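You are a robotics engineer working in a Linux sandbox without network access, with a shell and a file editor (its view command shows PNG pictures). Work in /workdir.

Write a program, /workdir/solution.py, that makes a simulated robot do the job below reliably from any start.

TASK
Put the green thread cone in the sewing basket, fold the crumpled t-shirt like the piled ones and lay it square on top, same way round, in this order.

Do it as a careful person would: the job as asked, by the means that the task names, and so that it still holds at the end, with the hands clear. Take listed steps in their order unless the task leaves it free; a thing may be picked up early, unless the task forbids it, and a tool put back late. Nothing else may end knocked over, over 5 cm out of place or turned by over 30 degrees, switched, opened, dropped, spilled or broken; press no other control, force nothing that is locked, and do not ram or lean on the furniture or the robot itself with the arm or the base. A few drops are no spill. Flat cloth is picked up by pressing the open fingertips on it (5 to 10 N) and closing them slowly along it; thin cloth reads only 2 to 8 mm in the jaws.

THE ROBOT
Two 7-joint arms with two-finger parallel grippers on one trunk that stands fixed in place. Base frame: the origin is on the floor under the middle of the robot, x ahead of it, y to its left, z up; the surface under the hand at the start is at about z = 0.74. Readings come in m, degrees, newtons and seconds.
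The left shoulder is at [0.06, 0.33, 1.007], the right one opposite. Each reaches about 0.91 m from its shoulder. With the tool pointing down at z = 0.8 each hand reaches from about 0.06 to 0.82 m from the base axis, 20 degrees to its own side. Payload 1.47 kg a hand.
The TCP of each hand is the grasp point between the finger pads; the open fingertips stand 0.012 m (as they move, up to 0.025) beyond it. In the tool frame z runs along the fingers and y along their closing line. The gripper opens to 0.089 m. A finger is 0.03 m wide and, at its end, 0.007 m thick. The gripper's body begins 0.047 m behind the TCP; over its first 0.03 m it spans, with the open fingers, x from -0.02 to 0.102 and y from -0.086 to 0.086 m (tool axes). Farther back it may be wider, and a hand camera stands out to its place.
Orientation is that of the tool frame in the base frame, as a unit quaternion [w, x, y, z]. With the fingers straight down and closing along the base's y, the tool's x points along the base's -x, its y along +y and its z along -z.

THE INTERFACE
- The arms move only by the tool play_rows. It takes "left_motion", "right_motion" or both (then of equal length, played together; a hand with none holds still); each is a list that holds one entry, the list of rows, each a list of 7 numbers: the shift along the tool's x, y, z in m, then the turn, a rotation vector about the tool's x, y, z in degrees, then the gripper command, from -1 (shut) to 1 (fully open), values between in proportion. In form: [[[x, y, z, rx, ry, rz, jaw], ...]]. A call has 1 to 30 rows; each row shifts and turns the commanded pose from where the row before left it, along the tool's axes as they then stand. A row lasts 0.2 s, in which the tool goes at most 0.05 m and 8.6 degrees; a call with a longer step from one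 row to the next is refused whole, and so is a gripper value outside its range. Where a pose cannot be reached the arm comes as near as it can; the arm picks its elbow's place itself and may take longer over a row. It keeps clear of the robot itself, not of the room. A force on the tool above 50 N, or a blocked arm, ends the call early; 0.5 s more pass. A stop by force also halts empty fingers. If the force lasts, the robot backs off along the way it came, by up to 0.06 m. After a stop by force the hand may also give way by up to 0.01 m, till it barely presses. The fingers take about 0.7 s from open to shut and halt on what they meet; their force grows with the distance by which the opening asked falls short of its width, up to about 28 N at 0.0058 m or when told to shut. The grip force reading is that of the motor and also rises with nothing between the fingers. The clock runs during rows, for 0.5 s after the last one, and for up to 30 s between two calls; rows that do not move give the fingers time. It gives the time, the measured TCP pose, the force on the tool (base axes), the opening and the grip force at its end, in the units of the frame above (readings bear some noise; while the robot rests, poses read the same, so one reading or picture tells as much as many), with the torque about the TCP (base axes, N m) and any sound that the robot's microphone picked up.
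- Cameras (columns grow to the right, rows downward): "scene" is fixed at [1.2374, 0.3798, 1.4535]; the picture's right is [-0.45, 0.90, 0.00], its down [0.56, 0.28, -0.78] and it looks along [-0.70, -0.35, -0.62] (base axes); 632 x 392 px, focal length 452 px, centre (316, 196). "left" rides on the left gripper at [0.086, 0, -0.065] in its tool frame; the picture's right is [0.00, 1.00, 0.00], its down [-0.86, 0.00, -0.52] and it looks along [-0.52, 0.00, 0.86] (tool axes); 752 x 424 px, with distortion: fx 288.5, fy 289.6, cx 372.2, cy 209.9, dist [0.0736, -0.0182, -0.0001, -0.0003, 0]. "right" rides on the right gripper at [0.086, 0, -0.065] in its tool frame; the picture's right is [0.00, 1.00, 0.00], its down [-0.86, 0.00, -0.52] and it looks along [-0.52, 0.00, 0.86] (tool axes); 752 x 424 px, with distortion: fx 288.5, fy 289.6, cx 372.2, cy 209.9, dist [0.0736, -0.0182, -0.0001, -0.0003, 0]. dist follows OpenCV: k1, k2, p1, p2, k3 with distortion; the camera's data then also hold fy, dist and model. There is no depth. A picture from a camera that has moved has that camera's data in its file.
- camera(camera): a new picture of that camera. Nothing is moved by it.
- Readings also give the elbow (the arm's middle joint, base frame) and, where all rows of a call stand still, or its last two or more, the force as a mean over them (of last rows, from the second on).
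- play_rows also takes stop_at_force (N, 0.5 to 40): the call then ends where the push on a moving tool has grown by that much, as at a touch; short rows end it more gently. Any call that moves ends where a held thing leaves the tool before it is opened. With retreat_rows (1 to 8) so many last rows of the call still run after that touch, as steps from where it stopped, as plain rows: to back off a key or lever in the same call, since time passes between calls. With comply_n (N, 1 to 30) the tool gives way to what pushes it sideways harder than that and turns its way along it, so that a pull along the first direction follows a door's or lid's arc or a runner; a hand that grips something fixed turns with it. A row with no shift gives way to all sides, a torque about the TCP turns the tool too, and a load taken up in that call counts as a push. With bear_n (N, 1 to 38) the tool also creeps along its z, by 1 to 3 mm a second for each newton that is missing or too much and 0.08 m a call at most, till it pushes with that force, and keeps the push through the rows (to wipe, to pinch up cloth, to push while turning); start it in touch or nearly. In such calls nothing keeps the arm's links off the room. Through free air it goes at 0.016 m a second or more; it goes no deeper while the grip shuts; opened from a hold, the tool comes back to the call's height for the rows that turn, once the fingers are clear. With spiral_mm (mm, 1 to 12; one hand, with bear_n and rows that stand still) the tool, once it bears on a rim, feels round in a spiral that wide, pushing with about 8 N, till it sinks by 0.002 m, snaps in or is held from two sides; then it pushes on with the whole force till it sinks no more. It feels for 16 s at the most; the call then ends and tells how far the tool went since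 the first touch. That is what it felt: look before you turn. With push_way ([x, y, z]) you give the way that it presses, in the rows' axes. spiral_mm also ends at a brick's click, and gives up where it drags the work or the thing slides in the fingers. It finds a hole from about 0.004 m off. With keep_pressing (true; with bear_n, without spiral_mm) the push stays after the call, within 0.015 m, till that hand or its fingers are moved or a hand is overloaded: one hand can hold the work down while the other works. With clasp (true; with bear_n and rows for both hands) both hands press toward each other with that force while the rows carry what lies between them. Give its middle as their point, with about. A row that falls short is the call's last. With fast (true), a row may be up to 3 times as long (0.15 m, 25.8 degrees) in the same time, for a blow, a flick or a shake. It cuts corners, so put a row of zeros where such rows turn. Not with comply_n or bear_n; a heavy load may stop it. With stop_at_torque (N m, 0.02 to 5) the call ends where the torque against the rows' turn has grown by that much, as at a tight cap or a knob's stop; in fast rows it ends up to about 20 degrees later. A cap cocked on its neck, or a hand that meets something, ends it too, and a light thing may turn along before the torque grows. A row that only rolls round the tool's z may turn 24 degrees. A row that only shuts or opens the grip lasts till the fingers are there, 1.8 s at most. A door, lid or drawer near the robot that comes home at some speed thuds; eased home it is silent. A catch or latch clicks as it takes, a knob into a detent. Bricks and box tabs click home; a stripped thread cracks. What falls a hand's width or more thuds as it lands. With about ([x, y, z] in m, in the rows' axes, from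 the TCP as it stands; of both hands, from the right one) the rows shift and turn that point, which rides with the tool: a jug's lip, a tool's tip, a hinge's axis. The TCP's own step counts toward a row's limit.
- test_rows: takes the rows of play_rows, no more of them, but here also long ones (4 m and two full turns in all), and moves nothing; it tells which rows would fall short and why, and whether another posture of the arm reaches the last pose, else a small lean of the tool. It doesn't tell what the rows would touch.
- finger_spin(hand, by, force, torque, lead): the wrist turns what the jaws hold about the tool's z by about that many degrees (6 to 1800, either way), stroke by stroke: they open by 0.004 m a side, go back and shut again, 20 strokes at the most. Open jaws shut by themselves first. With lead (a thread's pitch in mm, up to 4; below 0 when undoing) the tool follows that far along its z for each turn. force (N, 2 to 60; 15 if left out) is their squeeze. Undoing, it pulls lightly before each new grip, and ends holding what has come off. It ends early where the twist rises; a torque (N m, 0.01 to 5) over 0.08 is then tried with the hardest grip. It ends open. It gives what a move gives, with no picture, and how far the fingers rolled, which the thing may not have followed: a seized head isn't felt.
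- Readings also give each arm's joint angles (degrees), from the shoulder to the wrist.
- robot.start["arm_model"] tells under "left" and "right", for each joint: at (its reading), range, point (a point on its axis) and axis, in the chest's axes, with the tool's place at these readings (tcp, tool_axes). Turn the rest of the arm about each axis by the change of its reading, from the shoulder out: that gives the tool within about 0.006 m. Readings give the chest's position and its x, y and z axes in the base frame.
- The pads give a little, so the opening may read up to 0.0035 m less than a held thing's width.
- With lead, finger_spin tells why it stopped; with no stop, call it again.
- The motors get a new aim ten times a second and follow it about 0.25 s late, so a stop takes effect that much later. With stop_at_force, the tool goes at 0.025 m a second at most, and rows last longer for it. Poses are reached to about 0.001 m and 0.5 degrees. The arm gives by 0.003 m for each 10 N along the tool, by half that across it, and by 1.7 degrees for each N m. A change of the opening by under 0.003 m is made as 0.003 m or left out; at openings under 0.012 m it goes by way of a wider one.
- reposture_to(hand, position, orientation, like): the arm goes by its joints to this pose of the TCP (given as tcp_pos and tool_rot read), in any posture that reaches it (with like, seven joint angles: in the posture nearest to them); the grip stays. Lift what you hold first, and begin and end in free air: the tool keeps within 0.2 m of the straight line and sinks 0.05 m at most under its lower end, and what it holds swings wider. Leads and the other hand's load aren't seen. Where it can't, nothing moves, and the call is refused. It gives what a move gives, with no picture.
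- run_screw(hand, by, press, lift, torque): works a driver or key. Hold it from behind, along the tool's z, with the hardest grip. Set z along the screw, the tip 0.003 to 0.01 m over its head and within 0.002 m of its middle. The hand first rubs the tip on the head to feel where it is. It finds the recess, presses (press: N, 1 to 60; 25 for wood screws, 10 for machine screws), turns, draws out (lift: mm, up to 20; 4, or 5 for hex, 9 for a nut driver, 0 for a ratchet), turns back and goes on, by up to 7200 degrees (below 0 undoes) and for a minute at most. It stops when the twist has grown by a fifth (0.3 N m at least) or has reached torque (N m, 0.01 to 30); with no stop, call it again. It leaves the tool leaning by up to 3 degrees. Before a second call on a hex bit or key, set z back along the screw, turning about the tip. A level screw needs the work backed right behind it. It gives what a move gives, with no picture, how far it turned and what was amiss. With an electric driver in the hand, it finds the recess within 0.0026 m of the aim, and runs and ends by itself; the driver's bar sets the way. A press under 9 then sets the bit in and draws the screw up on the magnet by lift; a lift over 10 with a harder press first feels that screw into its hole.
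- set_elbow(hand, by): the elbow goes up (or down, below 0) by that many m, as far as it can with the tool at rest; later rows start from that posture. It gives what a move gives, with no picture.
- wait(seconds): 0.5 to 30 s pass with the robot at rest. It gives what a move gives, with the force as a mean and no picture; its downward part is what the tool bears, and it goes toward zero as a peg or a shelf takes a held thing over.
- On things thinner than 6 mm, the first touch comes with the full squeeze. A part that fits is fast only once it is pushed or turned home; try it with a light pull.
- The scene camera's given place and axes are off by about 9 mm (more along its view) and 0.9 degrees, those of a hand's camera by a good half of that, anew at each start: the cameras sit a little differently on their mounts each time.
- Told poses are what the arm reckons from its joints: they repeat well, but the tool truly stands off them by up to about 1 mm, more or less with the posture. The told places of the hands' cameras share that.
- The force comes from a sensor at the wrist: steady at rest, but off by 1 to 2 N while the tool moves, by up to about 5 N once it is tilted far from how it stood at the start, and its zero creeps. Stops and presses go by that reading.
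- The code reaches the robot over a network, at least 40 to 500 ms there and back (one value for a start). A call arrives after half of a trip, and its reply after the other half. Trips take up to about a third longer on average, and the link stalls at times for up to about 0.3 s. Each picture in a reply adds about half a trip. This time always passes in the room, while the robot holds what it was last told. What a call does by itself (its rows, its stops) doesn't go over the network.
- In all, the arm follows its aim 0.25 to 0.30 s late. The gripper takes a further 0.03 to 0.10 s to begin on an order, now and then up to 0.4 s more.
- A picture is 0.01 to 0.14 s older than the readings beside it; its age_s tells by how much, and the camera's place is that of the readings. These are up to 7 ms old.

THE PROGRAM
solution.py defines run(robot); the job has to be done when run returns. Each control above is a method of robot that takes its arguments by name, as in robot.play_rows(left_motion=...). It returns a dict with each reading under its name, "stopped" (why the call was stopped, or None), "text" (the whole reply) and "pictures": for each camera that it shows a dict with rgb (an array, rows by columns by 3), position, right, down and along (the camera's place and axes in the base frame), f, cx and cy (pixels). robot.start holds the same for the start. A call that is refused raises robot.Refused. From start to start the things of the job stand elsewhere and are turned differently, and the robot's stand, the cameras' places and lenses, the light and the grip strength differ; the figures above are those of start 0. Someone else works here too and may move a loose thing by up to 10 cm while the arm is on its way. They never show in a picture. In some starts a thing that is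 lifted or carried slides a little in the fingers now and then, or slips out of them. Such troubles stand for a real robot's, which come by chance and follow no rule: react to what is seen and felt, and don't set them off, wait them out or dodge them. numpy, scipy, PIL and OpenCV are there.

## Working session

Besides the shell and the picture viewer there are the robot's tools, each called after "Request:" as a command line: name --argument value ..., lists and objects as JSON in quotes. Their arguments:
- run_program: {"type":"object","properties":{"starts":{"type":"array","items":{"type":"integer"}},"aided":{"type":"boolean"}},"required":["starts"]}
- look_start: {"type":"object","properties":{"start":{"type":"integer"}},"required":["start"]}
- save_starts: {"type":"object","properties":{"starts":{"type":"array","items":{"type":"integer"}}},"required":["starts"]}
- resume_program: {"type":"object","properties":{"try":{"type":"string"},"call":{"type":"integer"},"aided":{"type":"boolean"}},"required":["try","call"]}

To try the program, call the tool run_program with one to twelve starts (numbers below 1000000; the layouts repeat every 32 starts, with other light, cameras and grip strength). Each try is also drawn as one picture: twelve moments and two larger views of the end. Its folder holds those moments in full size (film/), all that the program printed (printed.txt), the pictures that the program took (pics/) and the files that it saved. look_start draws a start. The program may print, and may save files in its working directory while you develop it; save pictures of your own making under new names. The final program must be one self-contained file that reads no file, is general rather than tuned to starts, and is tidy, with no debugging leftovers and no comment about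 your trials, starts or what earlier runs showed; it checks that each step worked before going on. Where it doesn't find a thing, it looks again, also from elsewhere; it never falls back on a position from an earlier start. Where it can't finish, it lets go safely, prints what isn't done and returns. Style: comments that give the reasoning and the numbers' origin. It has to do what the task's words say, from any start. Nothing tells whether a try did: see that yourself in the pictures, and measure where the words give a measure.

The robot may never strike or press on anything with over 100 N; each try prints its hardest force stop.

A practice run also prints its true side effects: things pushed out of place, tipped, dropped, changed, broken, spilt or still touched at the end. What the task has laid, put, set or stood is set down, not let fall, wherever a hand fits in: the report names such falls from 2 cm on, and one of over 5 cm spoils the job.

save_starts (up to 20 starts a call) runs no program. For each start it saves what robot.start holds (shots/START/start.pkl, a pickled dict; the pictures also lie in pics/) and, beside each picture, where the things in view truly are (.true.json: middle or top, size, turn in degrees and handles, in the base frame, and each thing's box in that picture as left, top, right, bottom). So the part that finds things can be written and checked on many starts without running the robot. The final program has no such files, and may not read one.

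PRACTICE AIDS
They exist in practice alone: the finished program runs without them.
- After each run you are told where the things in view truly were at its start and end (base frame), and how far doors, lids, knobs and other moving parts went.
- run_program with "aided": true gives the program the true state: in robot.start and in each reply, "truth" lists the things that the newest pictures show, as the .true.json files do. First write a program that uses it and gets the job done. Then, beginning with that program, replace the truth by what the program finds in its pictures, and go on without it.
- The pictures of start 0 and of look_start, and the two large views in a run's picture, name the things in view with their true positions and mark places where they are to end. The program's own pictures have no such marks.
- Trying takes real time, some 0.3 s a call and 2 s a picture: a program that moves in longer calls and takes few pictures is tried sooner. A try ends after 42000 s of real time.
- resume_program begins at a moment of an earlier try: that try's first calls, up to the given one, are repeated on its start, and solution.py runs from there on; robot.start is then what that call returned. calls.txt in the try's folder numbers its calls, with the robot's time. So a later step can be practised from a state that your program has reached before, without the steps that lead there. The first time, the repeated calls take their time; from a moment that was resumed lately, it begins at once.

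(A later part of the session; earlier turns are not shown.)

```bash
cd /workdir; cat src/c_shirt.py src/e_cone.py
```

```text
# ----------------------------------------------------------------- the shirt

# The flat shirt as the hand camera measures it, in m from the middle of the hem
# (up the shirt, across it): hem corner, armpit, the cuff's two corners, neck.
HEM, ARMPIT, CUFF, SLEEVE, NECK = np.array([(0.0, 0.153), (0.251, 0.155), (0.234, 0.189), (0.309, 0.236),
                                            (0.426, 0.055)])
LENGTH = NECK[0]
FLOWER = np.array([0.304, 0.0])
PATTERN = np.array([p * (1, -1) for p in (HEM, ARMPIT, CUFF, SLEEVE, NECK)] + [NECK, SLEEVE, CUFF, ARMPIT, HEM])


def sampled(polygon, step):
    """Evenly spaced points round an anticlockwise polygon, and their outward normals."""
    closed = np.vstack([polygon, polygon[:1]])
    run = np.r_[0, np.cumsum(np.linalg.norm(np.diff(closed, axis=0), axis=1))]
    at = np.arange(step / 2, run[-1], step)
    points = np.stack([np.interp(at, run, closed[:, i]) for i in (0, 1)], 1)
    along = np.roll(points, -1, 0) - np.roll(points, 1, 0)
    along /= np.maximum(np.linalg.norm(along, axis=1, keepdims=True), 1e-9)
    return points, along[:, ::-1] * (1, -1)


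class Frame:
    """Places on the table by their distance from an origin, along a way and to its left."""

    def __init__(self, origin, angle):
        self.origin, self.angle = np.array(origin, float), wrap(angle)
        self.up = direction(angle)
        self.left = perp(self.up)

    def turned(self, local):
        return np.asarray(local, float) @ np.array([self.up, self.left])

    def place(self, local):
        return self.origin + self.turned(local)

    def local(self, xy):
        return (np.asarray(xy, float) - self.origin) @ np.array([self.up, self.left]).T


class Corner:
    """A corner of the cloth's outline. share is the part of a disc round it that is cloth: 1/4 at a right angle."""

    def __init__(self, xy, inward, share):
        self.xy, self.inward, self.share = xy, inward, share
        self.held = xy + 0.014 * inward       # half a finger's width in: the middle of a pinch on it


class Cloth:
    """The shirt as it lies: its outline and, if it shows, the red dot of its print."""

    def __init__(self, outline, dot):
        self.outline, self.dot = outline, dot
        self.points, self.normals = sampled(gaussian_filter1d(outline, 1.5, axis=0, mode="wrap"), 0.004)
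        self.inside = to_place(np.argwhere(filled(outline)[::2, ::2])[:, ::-1] * 2)
        radius = 0.03
        near = cKDTree(self.inside).query_ball_point(self.points, radius)
        self.shares = np.array([len(n) for n in near]) * (2 * CELL) ** 2 / (np.pi * radius ** 2)
        self.inwards = np.array([unit(self.inside[n].mean(0) - p) for n, p in zip(near, self.points)])

    def corner(self, way, near=None, within=np.inf):
        """The corner that stands out farthest along a way, within a distance of a place; or None."""
        merit = self.points @ unit(way) - 0.15 * self.shares
        if near is not None:
            merit[np.linalg.norm(self.points - near, axis=1) > within] = -np.inf
        i = np.argmax(merit)
        if np.isinf(merit[i]) or (near is not None and self.shares[i] > 0.44):
            return None
        return self.corner_at(i)

    def extremes(self):
        """The two corners farthest apart, and the one that lies farthest from the line between them."""
        apart = np.linalg.norm(self.points[:, None] - self.points[None], axis=2)
        a, b = self.points[list(np.unravel_index(np.argmax(apart), apart.shape))]
        aside = max((self.corner(side * perp(b - a)) for side in (1, -1)), key=lambda c: abs((c.xy - a) @ perp(b - a)))
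        return self.corner(a - b), self.corner(b - a), aside

    def corner_at(self, i):
        return Corner(self.points[i], self.inwards[i], self.shares[i])

    def sharpest(self):
        """Corners on all sides, the sharpest first: a heap's sharp corners are true ones, its round ones folds."""
        return sorted((self.corner(direction(angle)) for angle in range(0, 360, 45)), key=lambda corner: corner.share)

    def sleeves(self):
        """Likely tips of sleeves, the surest first. An armpit makes a notch, with the sleeve on its short side."""
        points, count = self.points, len(self.points)
        hull = np.sort(cv2.convexHull(points.astype(np.float32), returnPoints=False)[:, 0])
        found = []
        for first, last in zip(hull, np.r_[hull[1:], hull[0] + count]):
            bay = points[np.arange(first, last + 1) % count]
            depths = (bay - bay[0]) @ perp(unit(bay[-1] - bay[0]))
            notch = bay[np.argmax(depths)]
            end, onward = min((first, -1), (last, 1), key=lambda e: dist(points[e[0] % count], notch))
            if depths.max() > 0.02 and dist(points[end % count], notch) < 0.13:
                # The corner beside the notch may be the cuff's lower one; the tip is sharper and up to 0.11 m on.
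                near = (end + onward * np.arange(-3, 28)) % count
                tip = near[np.argmin(self.shares[near] + 0.0008 * np.arange(len(near)))]
                found.append((depths.max(), notch, self.corner_at(tip)))
        return [(notch, tip) for _, notch, tip in sorted(found, key=lambda sleeve: -sleeve[0])]


class Band:
    """Folded cloth between two long edges that run about along a frame.

    Its own frame starts in the middle of the end behind. bulge is how far any cloth stands out beside the edges."""

    def __init__(self, cloth, frame):
        local, facing = frame.local(cloth.points), cloth.normals @ frame.left
        low, high = local[:, 0].min(), local[:, 0].max()
        inner = (local[:, 0] > low + 0.02) & (local[:, 0] < high - 0.04)
        edges = [local[inner & (side * facing > 0.7)] for side in (1, -1)]
        if min(map(len, edges)) < 15:
            raise Trouble("the folded shirt has no straight edges")
        left, right = (np.polyfit(*edge.T, 1) for edge in edges)
        slope, offset = (left + right) / 2
        frame = Frame(frame.place((low, offset + slope * low)), frame.angle + np.degrees(np.arctan(slope)))
        local = frame.local(cloth.points)
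        along = local[abs(local[:, 1]) < 0.065, 0]
        end = np.median(along[along < along.min() + 0.04])
        self.frame = Frame(frame.place((end, 0)), frame.angle)
        self.length, self.width = local[:, 0].max() - end, np.polyval(left - right, (low + high) / 2)
        self.bulge = abs(local[:, 1]).max() - self.width / 2
        self.centre = self.frame.place((self.length / 2, 0))


class Fit:
    """The flat pattern laid over the cloth so that as much of its edge as possible runs along the cloth's."""

    STEP = 0.008
    points, normals = sampled(PATTERN, STEP)

    def __init__(self, cloth, guess=None):
        self.cloth = cloth
        # An edge point counts as near only if it also faces the same way.
        self.tree = cKDTree(np.c_[cloth.points, 0.015 * cloth.normals])
        self.frame = max((self.refined(frame) for frame in ([guess] if guess else self.guesses())), key=self.score)
        self.on_edge = self.nearest(self.frame)[0] < 0.011

    def guesses(self):
        """Each pair of like-facing edge points votes for a place of the pattern, at each of 72 angles."""
        centre = np.array([0.55 * LENGTH, 0.0])
        low = middle(self.cloth.outline) - 0.3
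        votes = []
        for angle in range(0, 360, 5):
            frame = Frame((0, 0), angle)
            i, j = np.nonzero(frame.turned(self.normals) @ self.cloth.normals.T > 0.94)
            cells = (self.cloth.points[j] - frame.turned(self.points - centre)[i] - low) / 0.01
            count = np.histogram2d(*cells.T, bins=60, range=[(0, 60)] * 2)[0].astype(np.float32)
            count = cv2.GaussianBlur(count, (0, 0), 0.8)
            peaks = np.argwhere((count == cv2.dilate(count, np.ones((5, 5)))) & (count > 0.6 * count.max()))
            votes += [(count[tuple(p)], low + 0.01 * (p + 0.5) - frame.turned(centre), angle) for p in peaks]
        votes.sort(key=lambda vote: -vote[0])
        return [Frame(origin, angle) for _, origin, angle in votes[:60]]

    def nearest(self, frame):
        return self.tree.query(np.c_[frame.place(self.points), 0.015 * frame.turned(self.normals)])

    def refined(self, frame):
        for reach in (0.016, 0.013, 0.010, 0.008, 0.008):
            apart, j = self.nearest(frame)
            weight = 1 / (1 + (apart / reach) ** 4)
            arm, normal = frame.turned(self.points), frame.turned(self.normals)
            A = np.c_[normal, arm[:, 0] * normal[:, 1] - arm[:, 1] * normal[:, 0]]
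            miss = ((self.cloth.points[j] - frame.origin - arm) * normal).sum(1)
            step = np.linalg.solve(A.T @ (A * weight[:, None]) + np.diag([0.5, 0.5, 0.02]), A.T @ (miss * weight))
            frame = Frame(frame.origin + step[:2], frame.angle + np.degrees(step[2]))
        return frame

    def area_outside(self, frame):
        """Cloth more than 0.01 m outside of the pattern, in square metres."""
        local = frame.local(self.cloth.inside[::4])
        apart, j = cKDTree(self.points).query(local)
        out = (apart > 0.01) & (((local - self.points[j]) * self.normals[j]).sum(1) > 0)
        return out.sum() * 4 * (2 * CELL) ** 2

    def shows_print(self, frame):
        return self.cloth.dot is not None and dist(self.cloth.dot, frame.place(FLOWER)) < 0.03

    def score(self, frame):
        edge = (1 / (1 + (self.nearest(frame)[0] / 0.01) ** 4)).sum() * self.STEP
        return edge - 15 * self.area_outside(frame) + 0.15 * self.shows_print(frame)

    def share(self, where):
        """The part of the pattern's edge, where a condition on (up, across) holds, that was found."""
        return self.on_edge[where(*self.points.T)].mean()

    def face_up(self):
        """Whether the front is on top; None if the chest is not spread out enough to tell."""
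        chest = self.frame.place([FLOWER + (0.06, 0.0), FLOWER + (0.0, 0.05), FLOWER - (0.0, 0.05)])
        if min(depth_in(self.cloth.outline, p) for p in chest) < 0.0:
            return None
        return True if self.shows_print(self.frame) else False if self.cloth.dot is None else None

    def hem_corner(self, side):
        return self.cloth.corner(self.frame.turned((-1, side)), self.frame.place(HEM * (1, side)), 0.05)

    def sleeve_tip(self, side):
        return self.cloth.corner(self.frame.turned((0.35, side)), self.frame.place(SLEEVE * (1, side)), 0.07)

    def outermost(self, side):
        """The tip of a sleeve, or of what shows of it if it is tucked in."""
        up, across = self.frame.local(self.cloth.points).T
        merit = np.where((up > 0.29) & (up < 0.345), side * across + 0.35 * up, -np.inf)
        return self.cloth.corner_at(np.argmax(merit))

    def side_edge(self, side, low, high):
        """How far out the cloth's edge lies on one side, at each of its points between two lengths from the hem."""
        up, across = self.frame.local(self.cloth.points).T
        return side * across[(up > low) & (up < high) & (side * across > 0.03)
                             & (side * self.cloth.normals @ self.frame.left > 0.5)]

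    def side_share(self, side, low, high):
        return self.share(lambda up, across: (up > low) & (up < high) & (side * across > 0.05))

    def shows_hem(self):
        """Folded front to back, the shirt has a straight end of the same width, but no sleeves stand out."""
        return (self.share(lambda up, across: up < 0.002) > 0.7 and np.ptp(self.cloth.points @ self.frame.left) > 0.36
                and min(self.side_share(side, 0.002, 0.1) for side in (1, -1)) > 0.7)

    def shows_sleeves(self):
        """One sleeve and its shoulder in full are enough to tell where the other one's tip is."""
        return self.score(self.frame) > 0.55 and (
            max(self.side_share(side, CUFF[0], LENGTH) for side in (1, -1)) > 0.55 or self.shows_hem())


# ------------------------------------------------------------------ the cone

class ConeJob:
    def __init__(self, bench):
        self.bench, self.arms = bench, bench.arms
        self.shirt = bench.look_at_cloth(height=0.02)

    def see(self, view):
        """Place of the cone in a picture, and its way if it looks long from there; or None."""
        bench = self.bench
        # There are green things about the room too; only the table's stretch from pile to basket counts.
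        low = (bench.edge - 0.03, bench.pile.outline[:, 1].min() - 0.1)
        high = (bench.edge + 0.7, bench.basket[:, 1].max() + 0.1)
        for blob in blobs(balanced(view.rgb), GREEN, 40):
            # Its foot mirrors the table, so the green is that of the upper part, about 0.05 m up.
            places = view.places(blob, bench.table + 0.05)
            centre, way, length, width = box_around(places)
            # That part is 0.035 m across and, from the side, 0.07 m long; the shirts' lettering is thinner.
            if 0.022 < width < 0.075 and length < 0.17 and (low < centre).all() and (centre < high).all():
                return places.mean(0), way if length > 1.35 * width else None
        return None

    def find(self):
        """Search the table, then look straight down on the cone: only a lying one looks long from there."""
        bench = self.bench
        for shift in ((-0.08, -0.1), (0.0, 0.3), (0.0, -0.4), (0.2, 0.0), (-0.2, 0.0)):
            place = bench.centre + shift
            found = self.see(bench.look(nearer_hand(place), place, 0.66))
            for _ in range(3):
                if found is None:
                    break
                place = found[0]
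                found = self.see(bench.look(nearer_hand(place), place, 0.36))
                if found and dist(found[0], place) < 0.025:
                    return found
        raise Trouble("the thread cone is not to be seen")

    def grips(self, hand, xy, way):
        """Grips round the middle of a standing cone or across a lying one, with the fingers clear of the shirt."""
        bench = self.bench

        def on_shirt(s):
            return max(depth_in(self.shirt.outline, p) for p in hand_points(s)[:4]) > -0.005

        along, height, slack = (xy - SHOULDER[hand][:2], 0.022, 90) if way is None else (way, 0.008, 30)
        # The narrower opening, 0.01 m over the cone's foot, is for when there is little room beside it.
        options = [s for gap in (0.075, 0.058)
                   for _, s in bench.grips(hand, xy, perp(along), gap, bench.table + height, slack)]
        return sorted((s for s in options if np.linalg.norm(s[LEAN]) <= 30), key=on_shirt)

    def setting_down(self, hand, grip, xy, goal):
        """The grip carried from xy to a goal. It may turn about the vertical only, so the cone stays upright."""
        options = []
        for turn in range(-120, 121, 15):
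            frame = Frame(goal, turn)
            s = changed(grip, xy=frame.place(grip[XY] - xy), yaw=grip[YAW] + turn, lean=frame.turned(grip[LEAN]))
            if all(reachable(hand, changed(s, z=s[Z] + lift)) for lift in (0.0, 0.09)) and yaw_strain(hand, s) < 140:
                options.append(s)
        return min(options, key=lambda s: yaw_strain(hand, s), default=None)

    def plan(self, xy, way):
        """Hand, grip and goal: the basket if one hand reaches both, else a free place that both hands reach."""
        bench = self.bench
        goals = [middle(bench.basket)]
        between = [np.array([x, y]) for x in np.arange(bench.edge + 0.06, 0.62, 0.02)
                   for y in np.arange(-0.2, 0.3, 0.02)]
        things = [outline for outline, _ in bench.obstacles()] + [self.shirt.outline]
        between = [p for p in between if max(depth_in(outline, p) for outline in things) < -0.055]
        goals += sorted(between, key=lambda p: max(dist(p, SHOULDER[h][:2]) for h in HANDS))[:5]
        for goal in goals:
            for hand in HANDS:
                for grip in self.grips(hand, xy, way)[:6]:
                    high = changed(grip, z=grip[Z] + 0.09)
                    if reachable(hand, high) and self.setting_down(hand, grip, xy, goal) is not None:
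                        return hand, grip, goal
        raise Trouble("the thread cone is out of reach")

    def carry(self, xy, way):
        bench, arms = self.bench, self.arms
        hand, grip, goal = self.plan(xy, way)
        into_basket = depth_in(bench.basket, goal) > 0
        # 0.09 m takes the fingertips over the cone, and the cone's foot over the heap and the basket's rim.
        above = changed(grip, z=grip[Z] + 0.09)
        bench.go_alone(hand, above)
        found = self.see(bench.view(hand))
        if found is None or dist(found[0], xy) > 0.022:
            raise Trouble("the thread cone has moved")
        arms.move(step=0.03, **{hand: [changed(grip, z=grip[Z] + 0.07)]})
        if arms.move(touch=8.0, **{hand: [grip]}):
            raise Trouble("the fingers met something on their way down")
        arms.move(**{hand: [changed(grip, gap=0.0)]})
        if arms.width(hand) < 0.015:
            raise Trouble("the hand missed the thread cone")
        down = self.setting_down(hand, changed(grip, gap=0.0), xy, goal)
        arms.move(step=0.03, **{hand: [changed(above, gap=0.0), changed(down, z=above[Z])]})
        if into_basket:
            self.follow_basket(hand, down)
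            down = changed(down, xy=arms.at[hand][XY])
        if arms.width(hand) < 0.015:
            raise Trouble("the thread cone slipped out of the fingers")
        arms.move(step=0.02, **{hand: [changed(down, z=down[Z] + 0.03)]})
        arms.move(touch=3.0, **{hand: [changed(down, z=down[Z] - 0.012)]})
        loose = changed(arms.at[hand], gap=arms.width(hand) + 0.025)
        arms.move(step=0.03, **{hand: [loose] * 3 + [changed(loose, z=above[Z] + 0.01)]})

    def follow_basket(self, hand, down):
        """From above the basket: see that it is still there, and go after it if it isn't."""
        bench, was = self.bench, middle(self.bench.basket)
        view = bench.view(hand)
        parts = blobs(view.rgb, BLUE, 300)
        if parts:
            seen = box_around(view.places(np.vstack(parts), bench.table + BASKET_HEIGHT))[0]
            # The fingers hide its near part, which shifts what is seen of it by up to 0.03 m.
            if dist(seen, was) > 0.035:
                bench.basket = bench.basket + seen - was
                self.arms.move(step=0.03, **{hand: [changed(self.arms.at[hand], xy=down[XY] + seen - was)]})

    def run(self):
        bench = self.bench
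        for _ in range(14):
            try:
                xy, way = self.find()
                if depth_in(bench.basket, xy) > -0.1:
                    bench.see_basket(bench.look("left", middle(bench.basket), 0.5))
                if depth_in(bench.basket, xy) > 0.015:
                    return
                self.carry(xy, way)
            except Trouble:
                bench.let_go()
        raise Trouble("the thread cone is not in the basket")
```

```bash
cd /workdir; cat src/d_bench.py
```

```text
# ------------------------------------------------------------- the workplace

BASKET_HEIGHT, CONE_HEIGHT = 0.05, 0.086      # as the cameras measure them
# The ray, in the tool's axes, through the middle of that part of a hand camera's
# picture which the open fingers leave free (rows 0 to 268), and the camera's place.
FREE_RAY, CAMERA = unit((-0.325, 0.0, 0.98)), np.array([0.086, 0.0, -0.065])


def nearer_hand(xy):
    return "left" if xy[1] > 0.1 else "right"


class Pile:
    """The folded shirts. Their frame lies in the middle, and points to the collar."""

    def __init__(self, frame, length, width, dot):
        self.frame, self.length, self.width, self.dot = frame, length, width, dot
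        self.centre, self.outline = frame.origin, rectangle(frame.origin, frame.up, length, width)

    def moved(self, frame):
        return Pile(frame, self.length, self.width, frame.place(self.frame.local(self.dot)))


class Bench:
    """Knows where things are, and moves the hands among them."""

    def __init__(self, robot):
        self.arms = Arms(robot)
        self.fix = {hand: np.zeros(6) for hand in HANDS}
        self.table = 0.74                     # from the robot's description
        self.pile_level = self.table + 0.035  # of the pile's print, until the camera has measured it
        self.pile_top = self.table + 0.045    # what a fingertip meets, until one has felt it
        self.pile = self.basket = None
        self.edge = 0.3
        self.centre = np.array([0.55, 0.0])   # of the free room between basket and pile

    # ---- moving

    def obstacles(self):
        """Outlines with the height of their tops."""
        found = [(self.pile.outline, self.pile_top)] if self.pile else []
        if self.basket is not None:
            found += [(self.basket, self.table + BASKET_HEIGHT),
                      (rectangle(middle(self.basket), direction(0), 0.07, 0.07), self.table + CONE_HEIGHT + 0.01)]
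        return found

    def clear(self, s):
        """Whether the hand keeps off table, pile and basket in this pose."""
        points = hand_points(s)
        if points[8:, 2].min() < self.table + 0.02:
            return False
        for outline, top in self.obstacles():
            for i, p in enumerate(points):
                # Fingertips may press on a top; the rest of the hand stays over it. Outlines are good to 0.008 m.
                if p[2] < top + (-0.005 if i < 4 else 0.002) and depth_in(outline, p) > -0.008:
                    return False
        return True

    def rest(self, hand):
        """A pose beside the work, out of the other arm's way and out of its camera's."""
        y = SIDE[hand] * max(0.3, SIDE[hand] * self.centre[1] + 0.37)
        return pose((0.42, y), self.table + 0.3, 180.0 + 25 * SIDE[hand], gap=OPEN)

    def go_alone(self, hand, goal):
        """Take one hand to a pose, and the other to rest: farther out than usual if the first needs the room."""
        other, busy = OTHER[hand], arm_balls(hand, goal)
        aside = self.rest(other)
        for _ in range(4):
            if gap_between(busy, arm_balls(other, aside)) < 0.08:
                aside[XY] += (-0.02, 0.05 * SIDE[other])
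        self.go(**{hand: goal, other: aside})

    def raised(self, hand, s, height=0.15):
        return within_reach(hand, changed(s, z=max(s[Z], self.table + height)))

    def routes(self, goals):
        """Ways to the goals over the things on the table: directly or by way of rest, both at once or in turn."""
        def orders(legs):
            yield [dict(zip(legs, poses)) for poses in zip(*legs.values())]
            for hands in itertools.permutations(legs) if len(legs) == 2 else ():
                yield [{hand: s} for hand in hands for s in legs[hand]]

        at = self.arms.at
        leave = {h: [self.raised(h, at[h]), self.rest(h)] for h in goals}
        arrive = {h: [self.raised(h, s), s] for h, s in goals.items()}
        for stations in itertools.chain(orders({h: leave[h][:1] + arrive[h] for h in goals}),
                                        (a + b for a in orders(leave) for b in orders(arrive))):
            paths = {h: [at[h]] for h in goals}
            for station in stations:
                for hand, path in paths.items():
                    path.append(station.get(hand, path[-1]))
            yield {h: path[1:] for h, path in paths.items()}

    def go(self, **goals):
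        """Take empty hands to poses."""
        try:
            self.travel(goals)
        except Trouble:
            # Long moves can wind an arm up; it is unwound at its resting place.
            self.withdraw(*HANDS)
            self.travel(goals)

    def travel(self, goals):
        arms = self.arms
        if ("left" in goals and azimuth("left", goals["left"]) > -20
                and (arms.joint("left", 1) > 40 or abs(arms.joint("left", 3)) > 35)):
            # Drawn straight back from across the table, the left arm would put its elbow out, where a wall may be.
            arms.move(left=[self.raised("left", arms.at["left"], 0.2)])
            arms.reset("left", self.rest("left"))
        paths = next((paths for paths in self.routes(goals) if arms.feasible(**paths)), None)
        if paths is None:
            raise Trouble("no way for the %s hand" % " and the ".join(goals))
        arms.move(**paths)
        for hand, goal in goals.items():
            if goal[Z] > self.table + 0.22:
                arms.untwist(hand)

    def grips(self, hand, xy, way, gap, z=None, slack=45):
        """Poses that pinch at xy, closing along way or up to slack degrees off it, each with a cost; the best first.

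        The hand leans only about its closing line, so that both fingertips touch."""
        found = []
        for twist in range(-slack, slack + 1, 15):
            for yaw in yaws_closing_along(hand, xy, direction(heading(way) + twist)):
                for lean in (-20, -10, 0, 10, 20, 30, 40):
                    camera = -direction(yaw)
                    s = pose(xy + camera * 0.012 * np.clip(lean / 20, -1, 1), 0.0, yaw, lean * camera, gap)
                    s[Z] = (self.table if z is None else z) + 0.001 + 0.8 * finger_drop(s)
                    cost = abs(twist) + 0.8 * abs(lean) + 0.15 * yaw_strain(hand, s) - 8 * SIDE[hand] * camera[1]
                    if reachable(hand, s) and yaw_strain(hand, s) < 150:
                        found.append((cost, s))
        return [(cost, s) for cost, s in sorted(found, key=lambda option: option[0]) if self.clear(s)]

    def edge_grips(self, hand, xy, inward, gap, slack):
        """Grips on an edge, as cost and [open pose, shut pose].

        The inner finger stays where it presses, and the outer one sweeps the edge up to it."""
        found = []
        for cost, grip in self.grips(hand, xy, inward, gap, slack=slack):
            closing = axes(grip)[:2, 1]
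            opened = changed(grip, xy=grip[XY] - closing * np.sign(closing @ inward) * (gap / 2 - 0.002))
            if self.clear(opened):
                found.append((cost, [opened, changed(grip, gap=0.0)]))
        return found

    def pair(self, xy, height, half, yaws, lean, angle=0.0):
        """Poses for both hands, either side of a place. Close together, they lean apart to make room."""
        across = direction(angle + 90)
        found = {}
        for hand in HANDS:
            out = SIDE[hand] * across
            s = within_reach(hand, pose(xy + half * out, self.table + height, yaws[hand] + angle,
                                        lean * direction(angle) - (10 if half < 0.13 else 3) * out))
            plain = 180.0 + azimuth(hand, s)
            s[YAW] = np.clip(s[YAW], plain - 140, plain + 140)
            while not self.clear(s):
                s[Z] += 0.005
            found[hand] = s
        return found

    def through(self, *stations, **options):
        """Move both hands through pairs of poses."""
        return self.arms.move(**{hand: [poses[hand] for poses in stations] for hand in HANDS}, **options)

    def best_pair(self, options):
        """Of each hand's paths, listed with their costs, the cheapest two that leave the arms room; or None."""
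        left, right = ([(cost, path, [arm_balls(hand, s) for s in path]) for cost, path in options[hand][:80]]
                       for hand in HANDS)
        for a, b in sorted(itertools.product(left, right), key=lambda pair: pair[0][0] + pair[1][0]):
            if all(gap_between(*balls) > 0.022 for balls in zip(a[2], b[2])):
                return a[0] + b[0], {"left": a[1], "right": b[1]}
        return None

    def press(self, **goals):
        """Lower hands the last bit on to the cloth; one that meets a thick layer stays on top of it."""
        arms = self.arms
        while goals and arms.move(touch=12.0, **{h: [s] for h, s in goals.items()}):
            del goals[max(goals, key=lambda h: arms.force(h)[2])]

    def pinch(self, grips, ends=None):
        """Press the open fingertips on the cloth and shut them; with ends, the hands slide there as they shut.

        Returns whether they all got hold."""
        arms = self.arms
        self.go(**{h: changed(s, z=s[Z] + 0.02) for h, s in grips.items()})
        self.press(**grips)
        paths = {}
        for hand in grips:
            s = arms.at[hand]
            change = ends[hand] - grips[hand] if ends else np.zeros(7)
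            paths[hand] = [changed(s + change * k, gap=s[GAP] * (1 - k)) for k in (0.25, 0.5, 0.75, 1, 1)]
        arms.move(**{h: path if ends else path[-1:] for h, path in paths.items()})
        return all(arms.holds(hand) for hand in grips)

    def pinch_edge(self, paths):
        """Pinch with both hands by the first two poses of their paths. After a miss, let go and return False."""
        if self.pinch({h: path[0] for h, path in paths.items()}, {h: path[1] for h, path in paths.items()}):
            return True
        self.release(*HANDS)
        return False

    def release(self, *hands):
        """Open a little and draw the fingers straight out of the cloth."""
        paths = {}
        for hand in hands:
            s = changed(self.arms.at[hand], gap=0.03)
            out = within_reach(hand, backed(s, 0.05))
            paths[hand] = [s, out, within_reach(hand, changed(out, z=out[Z] + 0.06))]
        try:
            self.arms.move(step=0.03, **paths)
        except Trouble:
            self.let_go()

    def withdraw(self, *hands):
        """Open the hands, raise them, and take them to rest by their joints.

        Where they cross, the arm that reaches farther is on top, so it goes first. A blocked one gets a second go."""
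        arms = self.arms
        waiting = sorted(hands, key=lambda hand: -arms.at[hand][0])
        for hand in waiting * 2:
            if hand in waiting:
                s = changed(arms.at[hand], gap=np.clip(arms.width(hand) + 0.02, 0.03, OPEN))
                with suppress(Trouble):
                    arms.move(**{hand: [s, s, self.raised(hand, s)]})
                with suppress(Trouble):
                    # On its way by the joints a hand may sink by 0.05 m, and the basket is as high.
                    if arms.at[hand][Z] > self.table + 0.1:
                        arms.reset(hand, self.rest(hand))
                        waiting.remove(hand)

    def put_down(self, hands):
        """Lower what the hands hold on to the free room; two hands keep their distance."""
        arms = self.arms
        between = np.mean([arms.at[hand][XY] for hand in hands], 0)
        shift = np.clip(between, self.centre - (0.1, 0.1), self.centre + (0.02, 0.1)) - between
        above = {}
        for hand in hands:
            s = arms.at[hand]
            lean = unit(s[LEAN]) * min(np.linalg.norm(s[LEAN]), 30.0)
            above[hand] = within_reach(hand, changed(s, xy=s[XY] + shift, z=self.table + 0.13, lean=lean))
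        arms.move(**{hand: [s] for hand, s in above.items()})
        arms.move(touch=5.0, **{hand: [changed(s, z=self.table + 0.02)] for hand, s in above.items()})

    def let_go(self):
        """After a mishap: put down what the hands hold, and take them to their resting places."""
        arms = self.arms
        # If one hand loses its hold on the way down, the other carries on alone.
        for _ in HANDS:
            loaded = [hand for hand in HANDS if arms.holds(hand) and arms.at[hand][Z] > self.table + 0.06]
            if loaded:
                self.withdraw(*(hand for hand in HANDS if hand not in loaded))
                with suppress(Trouble):
                    self.put_down(loaded)
                    break
        self.withdraw(*HANDS)

    # ---- looking

    def view(self, hand):
        return View(self.arms.picture(hand), self.fix[hand])

    def look_pose(self, hand, xy, distance):
        """A pose that has a place in the middle of the camera's free view, as near straight down as the arm reaches."""
        out = unit(xy - SHOULDER[hand][:2])
        for extra in (0, 4, -4, 8, -8, 12, -12, 16, -16, 20, -20, 25, -25, 30, -30, 40):
            s = pose((0, 0), 0, 180.0, np.array([18.0, 0.0]) + extra * out, OPEN)
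            s[:3] = np.r_[xy, self.table] - axes(s) @ (distance * FREE_RAY + CAMERA - (0, 0, TIP))
            if SPAN_MIN + 0.05 < span(hand, s) < SPAN_MAX - 0.02:
                return s
        raise Trouble("the %s camera can't be brought over a place" % hand)

    def look(self, hand, xy, distance):
        self.go_alone(hand, self.look_pose(hand, np.asarray(xy), distance))
        return self.view(hand)

    def see_basket(self, view):
        """Update the basket's outline, if the picture shows all of it: its rim is a full rectangle."""
        for outline in patches(view.map(self.table + BASKET_HEIGHT), BLUE, 0.012):
            centre, way, length, width = box_around(outline)
            if 0.16 < length < 0.24 and 0.12 < width < 0.2 and view.shows(outline, self.table + BASKET_HEIGHT):
                self.basket = rectangle(centre, way, length, width)
                return True
        return False

    def see_pile(self, view):
        """Update the pile: a yellow rectangle with the print's red dot in its middle and green words under that."""
        rgb = view.map(self.pile_level)
        for outline in patches(rgb, YELLOW, 0.03):
            centre, way, length, width = box_around(outline)
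            dot = mark_on(rgb, outline, RED, 15)
            if (dot is not None and dist(dot, centre) < 0.04 and length < 0.3
                    and area(outline) > 0.82 * length * width and view.shows(outline, self.pile_level)):
                words = words_on(rgb, outline)
                if abs(way @ unit(dot - words)) < 0.7:
                    way, length, width = perp(way), width, length
                self.pile = Pile(Frame(centre, heading(way * np.sign(way @ (dot - words)))), length, width, dot)
                return True
        return False

    def cloth_in(self, view, height=0.005):
        """The largest piece of yellow on the table that is not the pile, or None."""
        z = self.table + height
        rgb = view.map(z)
        rgb[:max(0, int(to_cell((self.edge - 0.06, 0))[1]))] = 0
        corners = [np.r_[p, level] for p in self.pile.outline for level in (self.table, self.pile_top)]
        hidden = cv2.convexHull(view.places(view.pixels(corners), z).astype(np.float32))[:, 0]
        rgb[morph(filled(hidden), cv2.MORPH_DILATE, 0.004)] = 0
        near = [o for o in patches(rgb, YELLOW, 0.004) if dist(middle(o), self.centre) < 0.45]
        return Cloth(near[0], mark_on(rgb, near[0], RED, 15)) if near else None

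    def look_at_cloth(self, xy=None, distance=0.64, height=0.005):
        """Look at the shirt; again, and from farther off, if a part of it is out of the picture."""
        xy = self.centre if xy is None else xy
        for attempt in range(3):
            view = self.look("right", xy, min(distance + 0.05 * attempt, 0.72))
            cloth = self.cloth_in(view, height)
            if cloth and (attempt == 2 or view.shows(cloth.outline, self.table + height)):
                return cloth
            xy = (cloth.outline.min(0) + cloth.outline.max(0)) / 2 if cloth else self.centre - (0.1 * attempt, 0.1)
        raise Trouble("the shirt is not to be seen")

    def look_at_packet(self, frame):
        """The folded shirt as a band from its crease on, which is about where a frame is."""
        # Its rounded edges stand about 0.012 m over the table.
        packet = Band(self.look_at_cloth(frame.place((0.12, 0)), 0.45, 0.012), frame)
        if (abs(packet.length - (LENGTH + SHORT) / 2) > 0.022 or abs(packet.width - self.pile.width) > 0.025
                or packet.bulge > 0.018):
            raise Trouble("the folded shirt is out of shape")
        return packet

    # ---- getting to know the place

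    def survey(self):
        """Find basket, pile and the table's near edge, and the free room between them."""
        arms = self.arms
        for hand in HANDS:
            arms.reset(hand, pose((0.45, 0.26 * SIDE[hand] - 0.04), self.table + 0.46, 180.0, (22, 0)))
        for hand, see, y in (("left", self.see_basket, 0.38), ("right", self.see_pile, -0.4)):
            for place in ((0.55, y), (0.7, y), (0.4, y), (0.55, y / 2), (0.55, 1.4 * y)):
                self.go(**{hand: self.look_pose(hand, np.array(place), 0.68)})
                if see(self.view(hand)):
                    break
            else:
                raise Trouble("the %s is not to be seen" % ("basket" if hand == "left" else "pile"))
        self.centre[1] = (self.basket[:, 1].min() + self.pile.outline[:, 1].max()) / 2
        self.calibrate()
        view = self.look("right", (0.45, self.centre[1]), 0.64)
        self.edge = near_edge(view.map(self.table), (0.55, self.centre[1]))
        self.centre[0] = self.hem_line() + LENGTH / 2

    def hem_line(self):
        """The x where the flat shirt begins: on the table, and not so near that the arms are cramped."""
        return max(self.edge + 0.012, 0.34)

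    def folding_place(self):
        """Where the flat shirt is to lie: clear of pile and basket, and as near the middle as that allows.

        Each side is folded by both hands, so each arm has to reach across to the other's hem corner. Before
        that, both have to hold the hem over the collar's place; high up they reach 0.855 m from the shoulder."""
        def cost(frame):
            inside = max(depth_in(outline, p) for outline, _ in self.obstacles() for p in frame.place(Fit.points[::3]))
            stretch = max(dist(frame.place((LENGTH, SIDE[h] * HEM[1])), SHOULDER[h][:2]) for h in HANDS)
            return (4 * max(0.0, inside + 0.04) + abs(frame.origin[1]) + 0.3 * abs(frame.place(FLOWER)[1])
                    + 0.003 * abs(frame.angle) + 6 * max(0.0, stretch - 0.855))

        return min((Frame((max(self.edge + 0.012 + HEM[1] * abs(direction(angle)[1]), self.hem_line()), y), angle)
                    for angle in range(-20, 21, 5) for y in self.centre[1] + np.arange(-0.15, 0.151, 0.01)), key=cost)

    def calibrate(self):
        """Find how the right camera sits on its mount, and the pile's height, from views of the pile's red dot."""
        dot = np.r_[self.pile.dot, self.pile_level]
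        facing = 180.0 + heading(dot[:2] - SHOULDER["right"][:2])
        seen = []
        for turn, height, aside in ((0, 0.36, 0.12), (-80, 0.34, 0.0), (-80, 0.13, 0.0), (0, 0.13, 0.0),
                                    (80, 0.13, 0.0), (80, 0.34, 0.0), (0, 0.36, -0.12)):
            s = pose(dot[:2] + aside * direction(facing - 90), dot[2] + height, facing + turn, gap=OPEN)
            self.go(right=within_reach("right", s))
            view = View(self.arms.picture("right"))
            pixel = view.spot(RED, dot, 0.04)
            if pixel is not None:
                seen.append((view, pixel))

        def misses(x):
            for view, _ in seen:
                view.mount(x[:6])
            # In units of the errors to expect: half a pixel; 5 mm and 0.01 rad on the mount; 0.02 m for the dot.
            return np.r_[np.ravel([view.pixels(x[6:]) - pixel for view, pixel in seen]) / 0.5,
                         x[:3] / 0.005, x[3:6] / 0.01, (x[6:] - dot) / 0.02]

        if len(seen) >= 4:
            x = least_squares(misses, np.r_[np.zeros(6), dot], loss="soft_l1", x_scale=0.01).x
            # The pile's rounded edges and its collar stand a little higher than its print.
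            self.fix["right"], self.pile_level, self.pile_top = x[:6], x[8], x[8] + 0.008
        self.see_pile(self.look("right", self.pile.centre, 0.45))
```

```bash
cd /workdir; cat src/f_spread.py src/g_fold.py
```

```text
# ------------------------------------------------------- spreading the shirt

# For each kind of hold: how far the shirt hangs under the hands, and how far apart they can get at most.
HANG = {"corners": (0.37, 0.5), "sleeves": (0.33, 2 * SLEEVE[1]), "hem": (LENGTH, 2 * HEM[1])}
# A round of spreading, folding and piling takes 400 to 800 s. After so many seconds none is begun, and none carried on.
LAST_ROUND, LAST_LIFT = 1900.0, 2600.0


class Hold:
    """Two corners to lift the shirt by."""

    def __init__(self, kind, corners, left_first=None, sleeve=None):
        self.kind, self.corners = kind, corners
        self.left_first = left_first      # whether the first corner is meant for the left hand; None: either
        self.sleeve = sleeve              # the corner that is taken to be a sleeve's tip


class Spreader:
    """Brings the shirt to lie flat and face down, its hem toward the robot.

    Hung from any two points and trailed on to the table, it shows true corners on its free side. From those it
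    gets to the sleeves' tips; hung from them it shows its hem, and hung from that it falls flat."""

    def __init__(self, bench):
        self.bench, self.arms = bench, bench.arms
        self.history = []                 # the kinds of hold so far
        self.put = []                     # where the hands last let go
        self.sleeve = None                # the one of those places where a sleeve's tip lies

    def drag_out(self, corners, level=None):
        """Hang the shirt from one corner, so that it comes undone, and trail it across the table."""
        bench, arms = self.bench, self.arms
        options = [(30 * rank + cost, hand, grip) for rank, corner in enumerate(corners) for hand in HANDS
                   for cost, grip in bench.grips(hand, corner.held, corner.inward, 0.04, level, slack=90)]
        if not options:
            raise Trouble("no corner of the shirt is within reach")
        _, hand, grip = min(options, key=lambda option: option[0])
        side = SIDE[hand]
        bench.go_alone(hand, bench.raised(hand, grip))
        if not bench.pinch({hand: grip}):
            raise Trouble("the hand missed the cloth")
        x, y, yaw = bench.hem_line() + 0.12, bench.centre[1], 180.0 + 20 * side
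        # The shirt is 0.5 m at its longest.
        path = [changed(arms.at[hand], z=arms.at[hand][Z] + 0.15),
                pose((x, y - 0.14 * side), bench.table + 0.52, yaw, (20, -25 * side)),
                pose((x, y + 0.15 * side), bench.table + 0.07, yaw, (5, -15 * side)),
                pose((x, y + 0.2 * side), bench.table + 0.025, yaw, (0, -10 * side))]
        arms.move(**{hand: [within_reach(hand, s) for s in path]})
        self.put, self.sleeve = [arms.at[hand][XY].copy()], None
        bench.release(hand)

    def corner_pairs(self, cloth):
        """Holds for a shirt whose shape is not yet to be made out: they work toward the sleeves' tips."""
        a, b, apex = cloth.extremes()
        a, b = sorted((a, b), key=lambda corner: corner.share - 0.5 * dist(corner.xy, apex.xy))
        if self.history[-1:] != ["corners"] or max(min(dist(end.xy, p) for p in self.put) for end in (a, b)) > 0.07:
            return [Hold("corners", pair) for pair in ((a, b), (apex, a), (apex, b))]
        # Now a and b are the corners just let go. Together they would only give the same again,
        # and a notch in the taut edge between them is no armpit.
        tips = [tip for notch, tip in cloth.sleeves() if abs((notch - a.xy) @ perp(unit(b.xy - a.xy))) > 0.055]
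        known = [end for end in (a, b) if self.sleeve is not None and dist(end.xy, self.sleeve) < 0.08]
        known += [tip for tip in tips if min(dist(tip.xy, end.xy) for end in (a, b)) < 0.04]
        found = [Hold("corners", (tip, end), sleeve=tip) for tip in tips if tip not in known
                 for end in known + sorted((a, b), key=lambda end: -dist(end.xy, tip.xy))]
        found += [Hold("corners", (end, apex), sleeve=end) for end in known]
        return found + [Hold("corners", (apex, end)) for end in (a, b)]

    def holds(self, cloth, fit):
        """Ways to lift the shirt, the most promising first."""
        face_up = fit.face_up()
        # Laid face down with its hem near, the shirt has its left side (+1) in the left hand.
        left_first = None if face_up is None else not face_up
        found = []
        # A pinch keeps its bend when the cloth turns over under it, so the hem is only taken where it lies near.
        if fit.shows_hem() and abs(fit.frame.angle) < 60:
            found.append(Hold("hem", [fit.hem_corner(side) for side in (1, -1)], True))
        if fit.shows_sleeves():
            tips = [fit.sleeve_tip(side) or (fit.outermost(side) if fit.shows_hem() else None) for side in (1, -1)]
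            sleeves = Hold("sleeves", tips, left_first)
            found.insert(0 if face_up or self.history[-2:] == ["hem"] * 2 else len(found), sleeves)
        if self.history[-3:] != ["corners"] * 3:
            found += [hold for hold in self.corner_pairs(cloth) if dist(*(c.xy for c in hold.corners)) > 0.22]
        return [hold for hold in found if None not in hold.corners]

    def grips_for(self, kind, left, right):
        bench, line = self.bench, unit(left.xy - right.xy)
        if line[1] < -0.25:               # the arms would cross
            return None
        options = {}
        for hand, corner in (("left", left), ("right", right)):
            if kind == "hem":
                # Closing along the hem wraps the side seam, and so holds both front and back.
                on_seam = corner.xy - 0.014 * SIDE[hand] * line - 0.002 * perp(line)
                grips = bench.grips(hand, on_seam, line, 0.045, slack=30)
            else:
                grips = bench.grips(hand, corner.held, corner.inward, 0.04, slack=90)
            # The hands will turn with the line between them till that lies square to the robot.
            options[hand] = sorted(((cost + 0.4 * max(0.0, abs(s[YAW] - wrap(heading(line) - 90.0) - 180.0) - 60),
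                                     [s, bench.raised(hand, s)]) for cost, s in grips),
                                   key=lambda option: option[0])
        return bench.best_pair(options)

    def take(self, hold):
        """Pinch both corners. Returns whether the first is in the left hand; None if they are out of reach."""
        options = []
        for first in (True, False):
            pair = self.grips_for(hold.kind, *(hold.corners if first else hold.corners[::-1]))
            if pair:
                options.append((hold.left_first not in (None, first), *pair, first))
        if not options:
            return None
        _, _, paths, first = min(options, key=lambda option: option[:2])
        if not self.bench.pinch({hand: path[0] for hand, path in paths.items()}):
            raise Trouble("a hand missed the cloth")
        return first

    def lift(self):
        """Raise both hands off the table; returns half their distance and their yaws for a square lay."""
        bench, at = self.bench, self.arms.at
        line = at["left"][:3] - at["right"][:3]
        angle, half = wrap(heading(line) - 90.0), max(0.46 * np.linalg.norm(line), 0.09)
        yaws = {hand: at[hand][YAW] - angle for hand in HANDS}
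        top = max(bench.table + 0.13, *(at[hand][Z] for hand in HANDS))
        stations = [{hand: within_reach(hand, changed(at[hand], xy=at[hand][XY] - 0.04 * SIDE[hand] * line[:2], z=top))
                     for hand in HANDS}]
        if abs(angle) > 45:
            # With one hand behind the other, they come side by side before they go higher.
            stations.append(bench.pair(at["right"][XY] + line[:2] / 2, 0.16, half, yaws, 0, 35 * np.sign(angle)))
        bench.through(*stations, step=0.035)
        return half, yaws

    def lay(self, kind):
        """Hang the shirt between the hands, draw it taut, and trail it on to the table.

        Held by the hem it is trailed toward the robot, else away from it: either way the hem comes to lie near."""
        bench, arms, (drop, widest) = self.bench, self.arms, HANG[kind]
        half, yaws = self.lift()
        if kind == "hem":
            frame, first, last, lean = bench.folding_place(), drop + 0.04, 0.012, 15
            while any(far_out(h, frame.place((first, SIDE[h] * half)), bench.table + drop + 0.02) for h in HANDS):
                first -= 0.01
        else:
            frame, first, last, lean = Frame((bench.hem_line(), bench.centre[1]), 0.0), 0.01, drop + 0.025, 0

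        def stage(share, height):
            return bench.pair(frame.place((first + share * (last - first), 0)), height, half, yaws, lean, frame.angle)

        high = stage(0.0, drop + 0.025)
        bench.through(stage(0.3, drop), high)
        # Slack cloth pulls with under 1 N; taut, the force rises at once.
        wide = {h: changed(s, xy=frame.place((first, SIDE[h] * max(widest / 2, half)))) for h, s in high.items()}
        bench.through(wide, step=0.005, touch=2.5)
        if not all(arms.holds(hand) for hand in HANDS):
            raise Trouble("the shirt slipped out of a hand")
        half = dist(arms.at["left"][XY], arms.at["right"][XY]) / 2 - 0.004
        bench.through(stage(0.45, 0.55 * drop), stage(0.9, 0.045), stage(1.0, 0.016), step=0.035)
        self.put = [arms.at[hand][XY].copy() for hand in HANDS]
        bench.release(*HANDS)

    def change_hands(self):
        """Turn the shirt about: put the corners down one behind the other, and take each with the other hand."""
        bench = self.bench
        half, yaws = self.lift()
        near = bench.hem_line() + 0.03
        half = min(half, (0.72 - near) / 2)              # either hand can pinch as far out as x = 0.72 m
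        side = -1.0 if bench.centre[1] > 0 else 1.0      # they go to the side nearer to the robot's middle
        end = np.array([near + half, bench.centre[1] + 0.12 * side])
        angle = 84.0 * side
        # The shirt is trailed there from as far to the other side as the arms have room for.
        for trail in (0.24, 0.18, 0.12, 0.06):
            start = end - (0, trail * side)
            stations = [bench.pair(xy, height, half, yaws, 0, turn)
                        for xy, height, turn in ((start, 0.28, angle / 2), (start, 0.25, angle), (end, 0.02, angle))]
            if self.arms.apart(**{hand: [poses[hand] for poses in stations] for hand in HANDS}) > 0.01:
                break
        bench.through(*stations)
        put = {hand: self.arms.at[hand][XY].copy() for hand in HANDS}
        bench.release(*HANDS)
        cloth = bench.look_at_cloth()
        corners = [cloth.corner(put[hand] - end + (0, 0.06 * side), put[hand], 0.06) for hand in ("right", "left")]
        if None in corners or self.take(Hold("sleeves", corners, True)) is None:
            raise Trouble("the shirt could not be taken the other way round")

    def is_flat(self, fit):
        """Face down, at its full length, with straight sides and both shoulders out.

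        The sleeves may be tucked under: with the sides folded in, they then lie folded back, as is usual."""
        length = np.ptp(fit.cloth.points @ fit.frame.up)
        # 0.13 m out, the shoulder seam lies 0.39 m from the hem; a pleat draws it in by 0.02 m or more.
        shoulders = fit.frame.place([(0.372, side * 0.13) for side in (1, -1)])
        return (fit.face_up() is False and abs(fit.frame.angle) < 35 and abs(length - LENGTH) < 0.025
                and min(fit.side_share(side, 0.04, 0.2) for side in (1, -1)) > 0.7
                and min(depth_in(fit.cloth.outline, p) for p in shoulders) > 0.0)

    def step(self, cloth, fit):
        """Lift the shirt once and lay it down again; returns the kind of hold."""
        a, b, apex = cloth.extremes()
        if dist(a.xy, b.xy) < 0.28:
            corners = cloth.sharpest()
            if self.history[-1:] == ["drag"]:
                # Hung from the same corner it would fall the same way.
                corners.sort(key=lambda corner: -dist(corner.xy, self.put[0]))
            self.drag_out(corners)
            return "drag"
        for hold in self.holds(cloth, fit):
            left_first = self.take(hold)
            if left_first is not None:
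                if hold.kind == "sleeves" and hold.left_first not in (None, left_first):
                    self.change_hands()
                self.lay(hold.kind)
                self.sleeve = hold.sleeve and self.put[0 if left_first else 1]
                return hold.kind
        self.drag_out([tip for _, tip in cloth.sleeves()[:1]] + cloth.sharpest())
        return "drag"

    def run(self):
        bench = self.bench
        for steps_left in reversed(range(25)):
            try:
                cloth = bench.look_at_cloth()
                fit = Fit(cloth)
                # Hung from its sleeves it keeps a pleat across the chest; that falls out when it hangs from the hem.
                if self.history[-1:] == ["hem"] and self.is_flat(fit):
                    return fit
                if not steps_left or self.arms.time > LAST_LIFT:
                    break
                self.history.append(self.step(cloth, fit))
            except Trouble:
                self.history.append("mishap")
                bench.let_go()
        raise Trouble("the shirt could not be spread out")


# ------------------------------------------------------------------- folding

# The hem is folded up to this far short of the neck, which gives the pile's length and leaves the collar free.
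SHORT = 0.052
# How far in from an edge the inner finger presses: as little as holds, and more after each miss.
BITES = (0.022, 0.028, 0.034)


class Folder:
    """Folds the flat shirt, face down: both sides in, then the hem up toward the shoulders."""

    def __init__(self, bench, fit):
        self.bench, self.arms, self.fit = bench, bench.arms, fit
        self.half = bench.pile.width / 2 + 0.001

    def arcs(self, hand, start, goal, crease, inward, height, pull=0.0, loose_layers=False):
        """Paths, with their costs, that pinch an edge at start and carry it over a crease to the goal."""
        bench, options = self.bench, []
        before, after = (crease - start) @ inward, (goal - crease) @ inward
        aside = (goal - start) - ((goal - start) @ inward) * inward
        for cost, (opened, shut) in bench.edge_grips(hand, start, inward, 0.04, 30):
            drawn = changed(shut, xy=shut[XY] - pull * inward, z=shut[Z] + 0.004)
            pinch = [opened, shut]
            if loose_layers:
                # With the inner finger up on four layers, the hand tips so that the outer one stays on the table
                # and gets under the lowest. It comes down only once it is safely in from the table's edge.
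                pinch = [changed(s, lean=s[LEAN] + tip * inward) for s, tip in ((opened, 5.5), (shut, 14.0))]
                pinch = [changed(s, z=bench.table + finger_drop(s) + up) for s, up in zip(pinch, (-0.0005, -0.001))]
            for lean in (25, 12, 0):
                # On the way up the flap is at its full length, which draws out any pleat. The arc is a little
                # flat, so that the shirt is not dragged; leaning over with it, the fingers lay the edge flatter.
                path = [drawn] + [changed(shut, xy=drawn[XY] + min(1.0, 3 * k) * aside
                                          + inward * (before - after * np.cos(np.pi * k)),
                                          z=shut[Z] + 0.85 * after * np.sin(np.pi * k) + height * k,
                                          lean=shut[LEAN] - lean * k * inward) for k in np.linspace(0, 1, 7)[1:]]
                # Let go, the pinched edge stands up; the finger behind it strokes it down.
                path += [changed(path[-1], gap=0.02), changed(path[-1], xy=path[-1][XY] + 0.02 * inward, gap=0.02)]
                path = [within_reach(hand, s) for s in path]
                if all(reachable(hand, s) and yaw_strain(hand, s) < 135 and bench.clear(s) for s in path):
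                    # Through a straight wrist the arm would swing its elbow about.
                    straight = np.clip(38 - min(wrist_bend(hand, s) for s in path), 0, 16)
                    # With its wrist nearer than x = 0.3 m, an arm that reaches across has to wind round the trunk.
                    cramped = max(0.0, 0.3 - min(backed(s, WRIST_BACK + TIP)[0] for s in path))
                    options.append((cost + 25 - lean + 1.5 * straight + 600 * cramped, pinch + path))
        return sorted(options, key=lambda option: option[0])

    def fold(self, plans):
        """Make a fold with both hands, by the cheapest of the plans. Returns False if they didn't get hold."""
        bench, arms = self.bench, self.arms
        plans = [plan for plan in map(bench.best_pair, plans) if plan]
        if not plans:
            raise Trouble("an edge of the shirt is out of reach")
        paths = min(plans, key=lambda plan: plan[0])[1]
        if not bench.pinch_edge(paths):
            return False
        arms.move(step=0.022, **{h: path[2:-2] for h, path in paths.items()})
        if not all(arms.holds(hand) for hand in HANDS):
            raise Trouble("the shirt slipped out of a hand")
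        with suppress(Trouble):           # the fold is made; the next look tells how well
            arms.move(step=0.01, **{h: [path[-2], path[-2], path[-1]] for h, path in paths.items()})
        bench.release(*HANDS)
        return True

    def look(self):
        return self.bench.look_at_cloth(self.fit.frame.place((LENGTH / 2, 0)), 0.6)

    def fold_side(self, side, half, bite):
        """Fold one side in, by its hem corner and its sleeve, at a crease so far from the middle."""
        frame, hem, tip = self.fit.frame, self.fit.hem_corner(side), self.fit.outermost(side)
        if hem is None:
            raise Trouble("a side of the shirt is in disorder")
        inward, crease = -side * frame.left, frame.place((0, side * half))

        def over(hand, start, height, gathered=0.0):
            # The bend of the crease takes up 0.003 m of cloth.
            goal = start + (2 * (crease - start) @ inward + gathered - 0.003) * inward
            return self.arcs(hand, start, goal, crease, inward, height)

        def sleeve(hand):
            # Close beside pile or basket there is no room for a finger outside the tip; it is then taken farther in.
            return sorted(((cost + 1500 * more, path) for more in (0.0, 0.015, 0.03)
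                           for cost, path in over(hand, tip.xy + (bite + more) * tip.inward, 0.024)),
                          key=lambda option: option[0])

        # The last pinch has left the hem's corner gathered; in the fold it comes out to its full width again.
        up, across = frame.local(hem.xy) * (1, side)
        corner = (frame.place((up + 0.018, side * (across - bite))), 0.011, HEM[1] - across - 0.011)
        return self.fold([{hand: sleeve(hand), OTHER[hand]: over(OTHER[hand], *corner)} for hand in HANDS])

    def fold_across(self, strip, bite):
        """Fold the hem up. Returns the frame of what is left, from the crease on; None if the hands got no hold."""
        frame, crease = strip.frame, (max(strip.length, LENGTH) - SHORT) / 2
        # The shirt is first drawn nearer: by 0.02 m to pull out any pleat, and by more where the hands would
        # lie too flat at the far end, its hem over the table's edge if need be.
        farthest = max(dist(frame.place((2 * crease, SIDE[h] * 0.06)), SHOULDER[h][:2]) for h in HANDS)
        pull = np.clip(farthest - 0.7, 0.02, np.clip(frame.origin[0] - 0.27, 0.02, 0.13))
        plan = {}
        for hand in HANDS:
            across = SIDE[hand] * (strip.width / 2 - 0.026)
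            start, goal = frame.place([(bite, across), (2 * crease - bite, across)])
            plan[hand] = self.arcs(hand, start, goal, frame.place((crease, 0)), frame.up, 0.024, pull, True)
        return Frame(frame.place((crease - pull, 0)), frame.angle) if self.fold([plan]) else None

    def fold_sides(self):
        half = self.half
        for side in (1, -1):
            for bite in BITES:
                if self.fold_side(side, half, bite):
                    break
                self.fit = Fit(self.look(), self.fit.frame)
            else:
                raise Trouble("the hands got no hold of a side of the shirt")
            if side == 1:
                self.fit = Fit(self.look(), self.fit.frame)
                edge = self.fit.side_edge(side, 0.02, 0.36)
                if len(edge) < 40 or np.percentile(abs(edge - half), 90) > 0.022:
                    raise Trouble("a side fold did not come out straight")
                # What the first crease is off is partly made up for by the second.
                half -= np.clip(np.median(edge) - half, -0.006, 0.006)

    def run(self):
        """Returns the folded shirt as a band."""
        bench = self.bench
        self.fold_sides()
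        for bite in BITES:
            strip = Band(self.look(), self.fit.frame)
            if abs(strip.width - 2 * self.half) > 0.022 or strip.bulge > 0.015:
                raise Trouble("the side folds are not square")
            frame = self.fold_across(strip, bite)
            if frame:
                return bench.look_at_packet(frame)
        raise Trouble("the hands got no hold of the hem")
```

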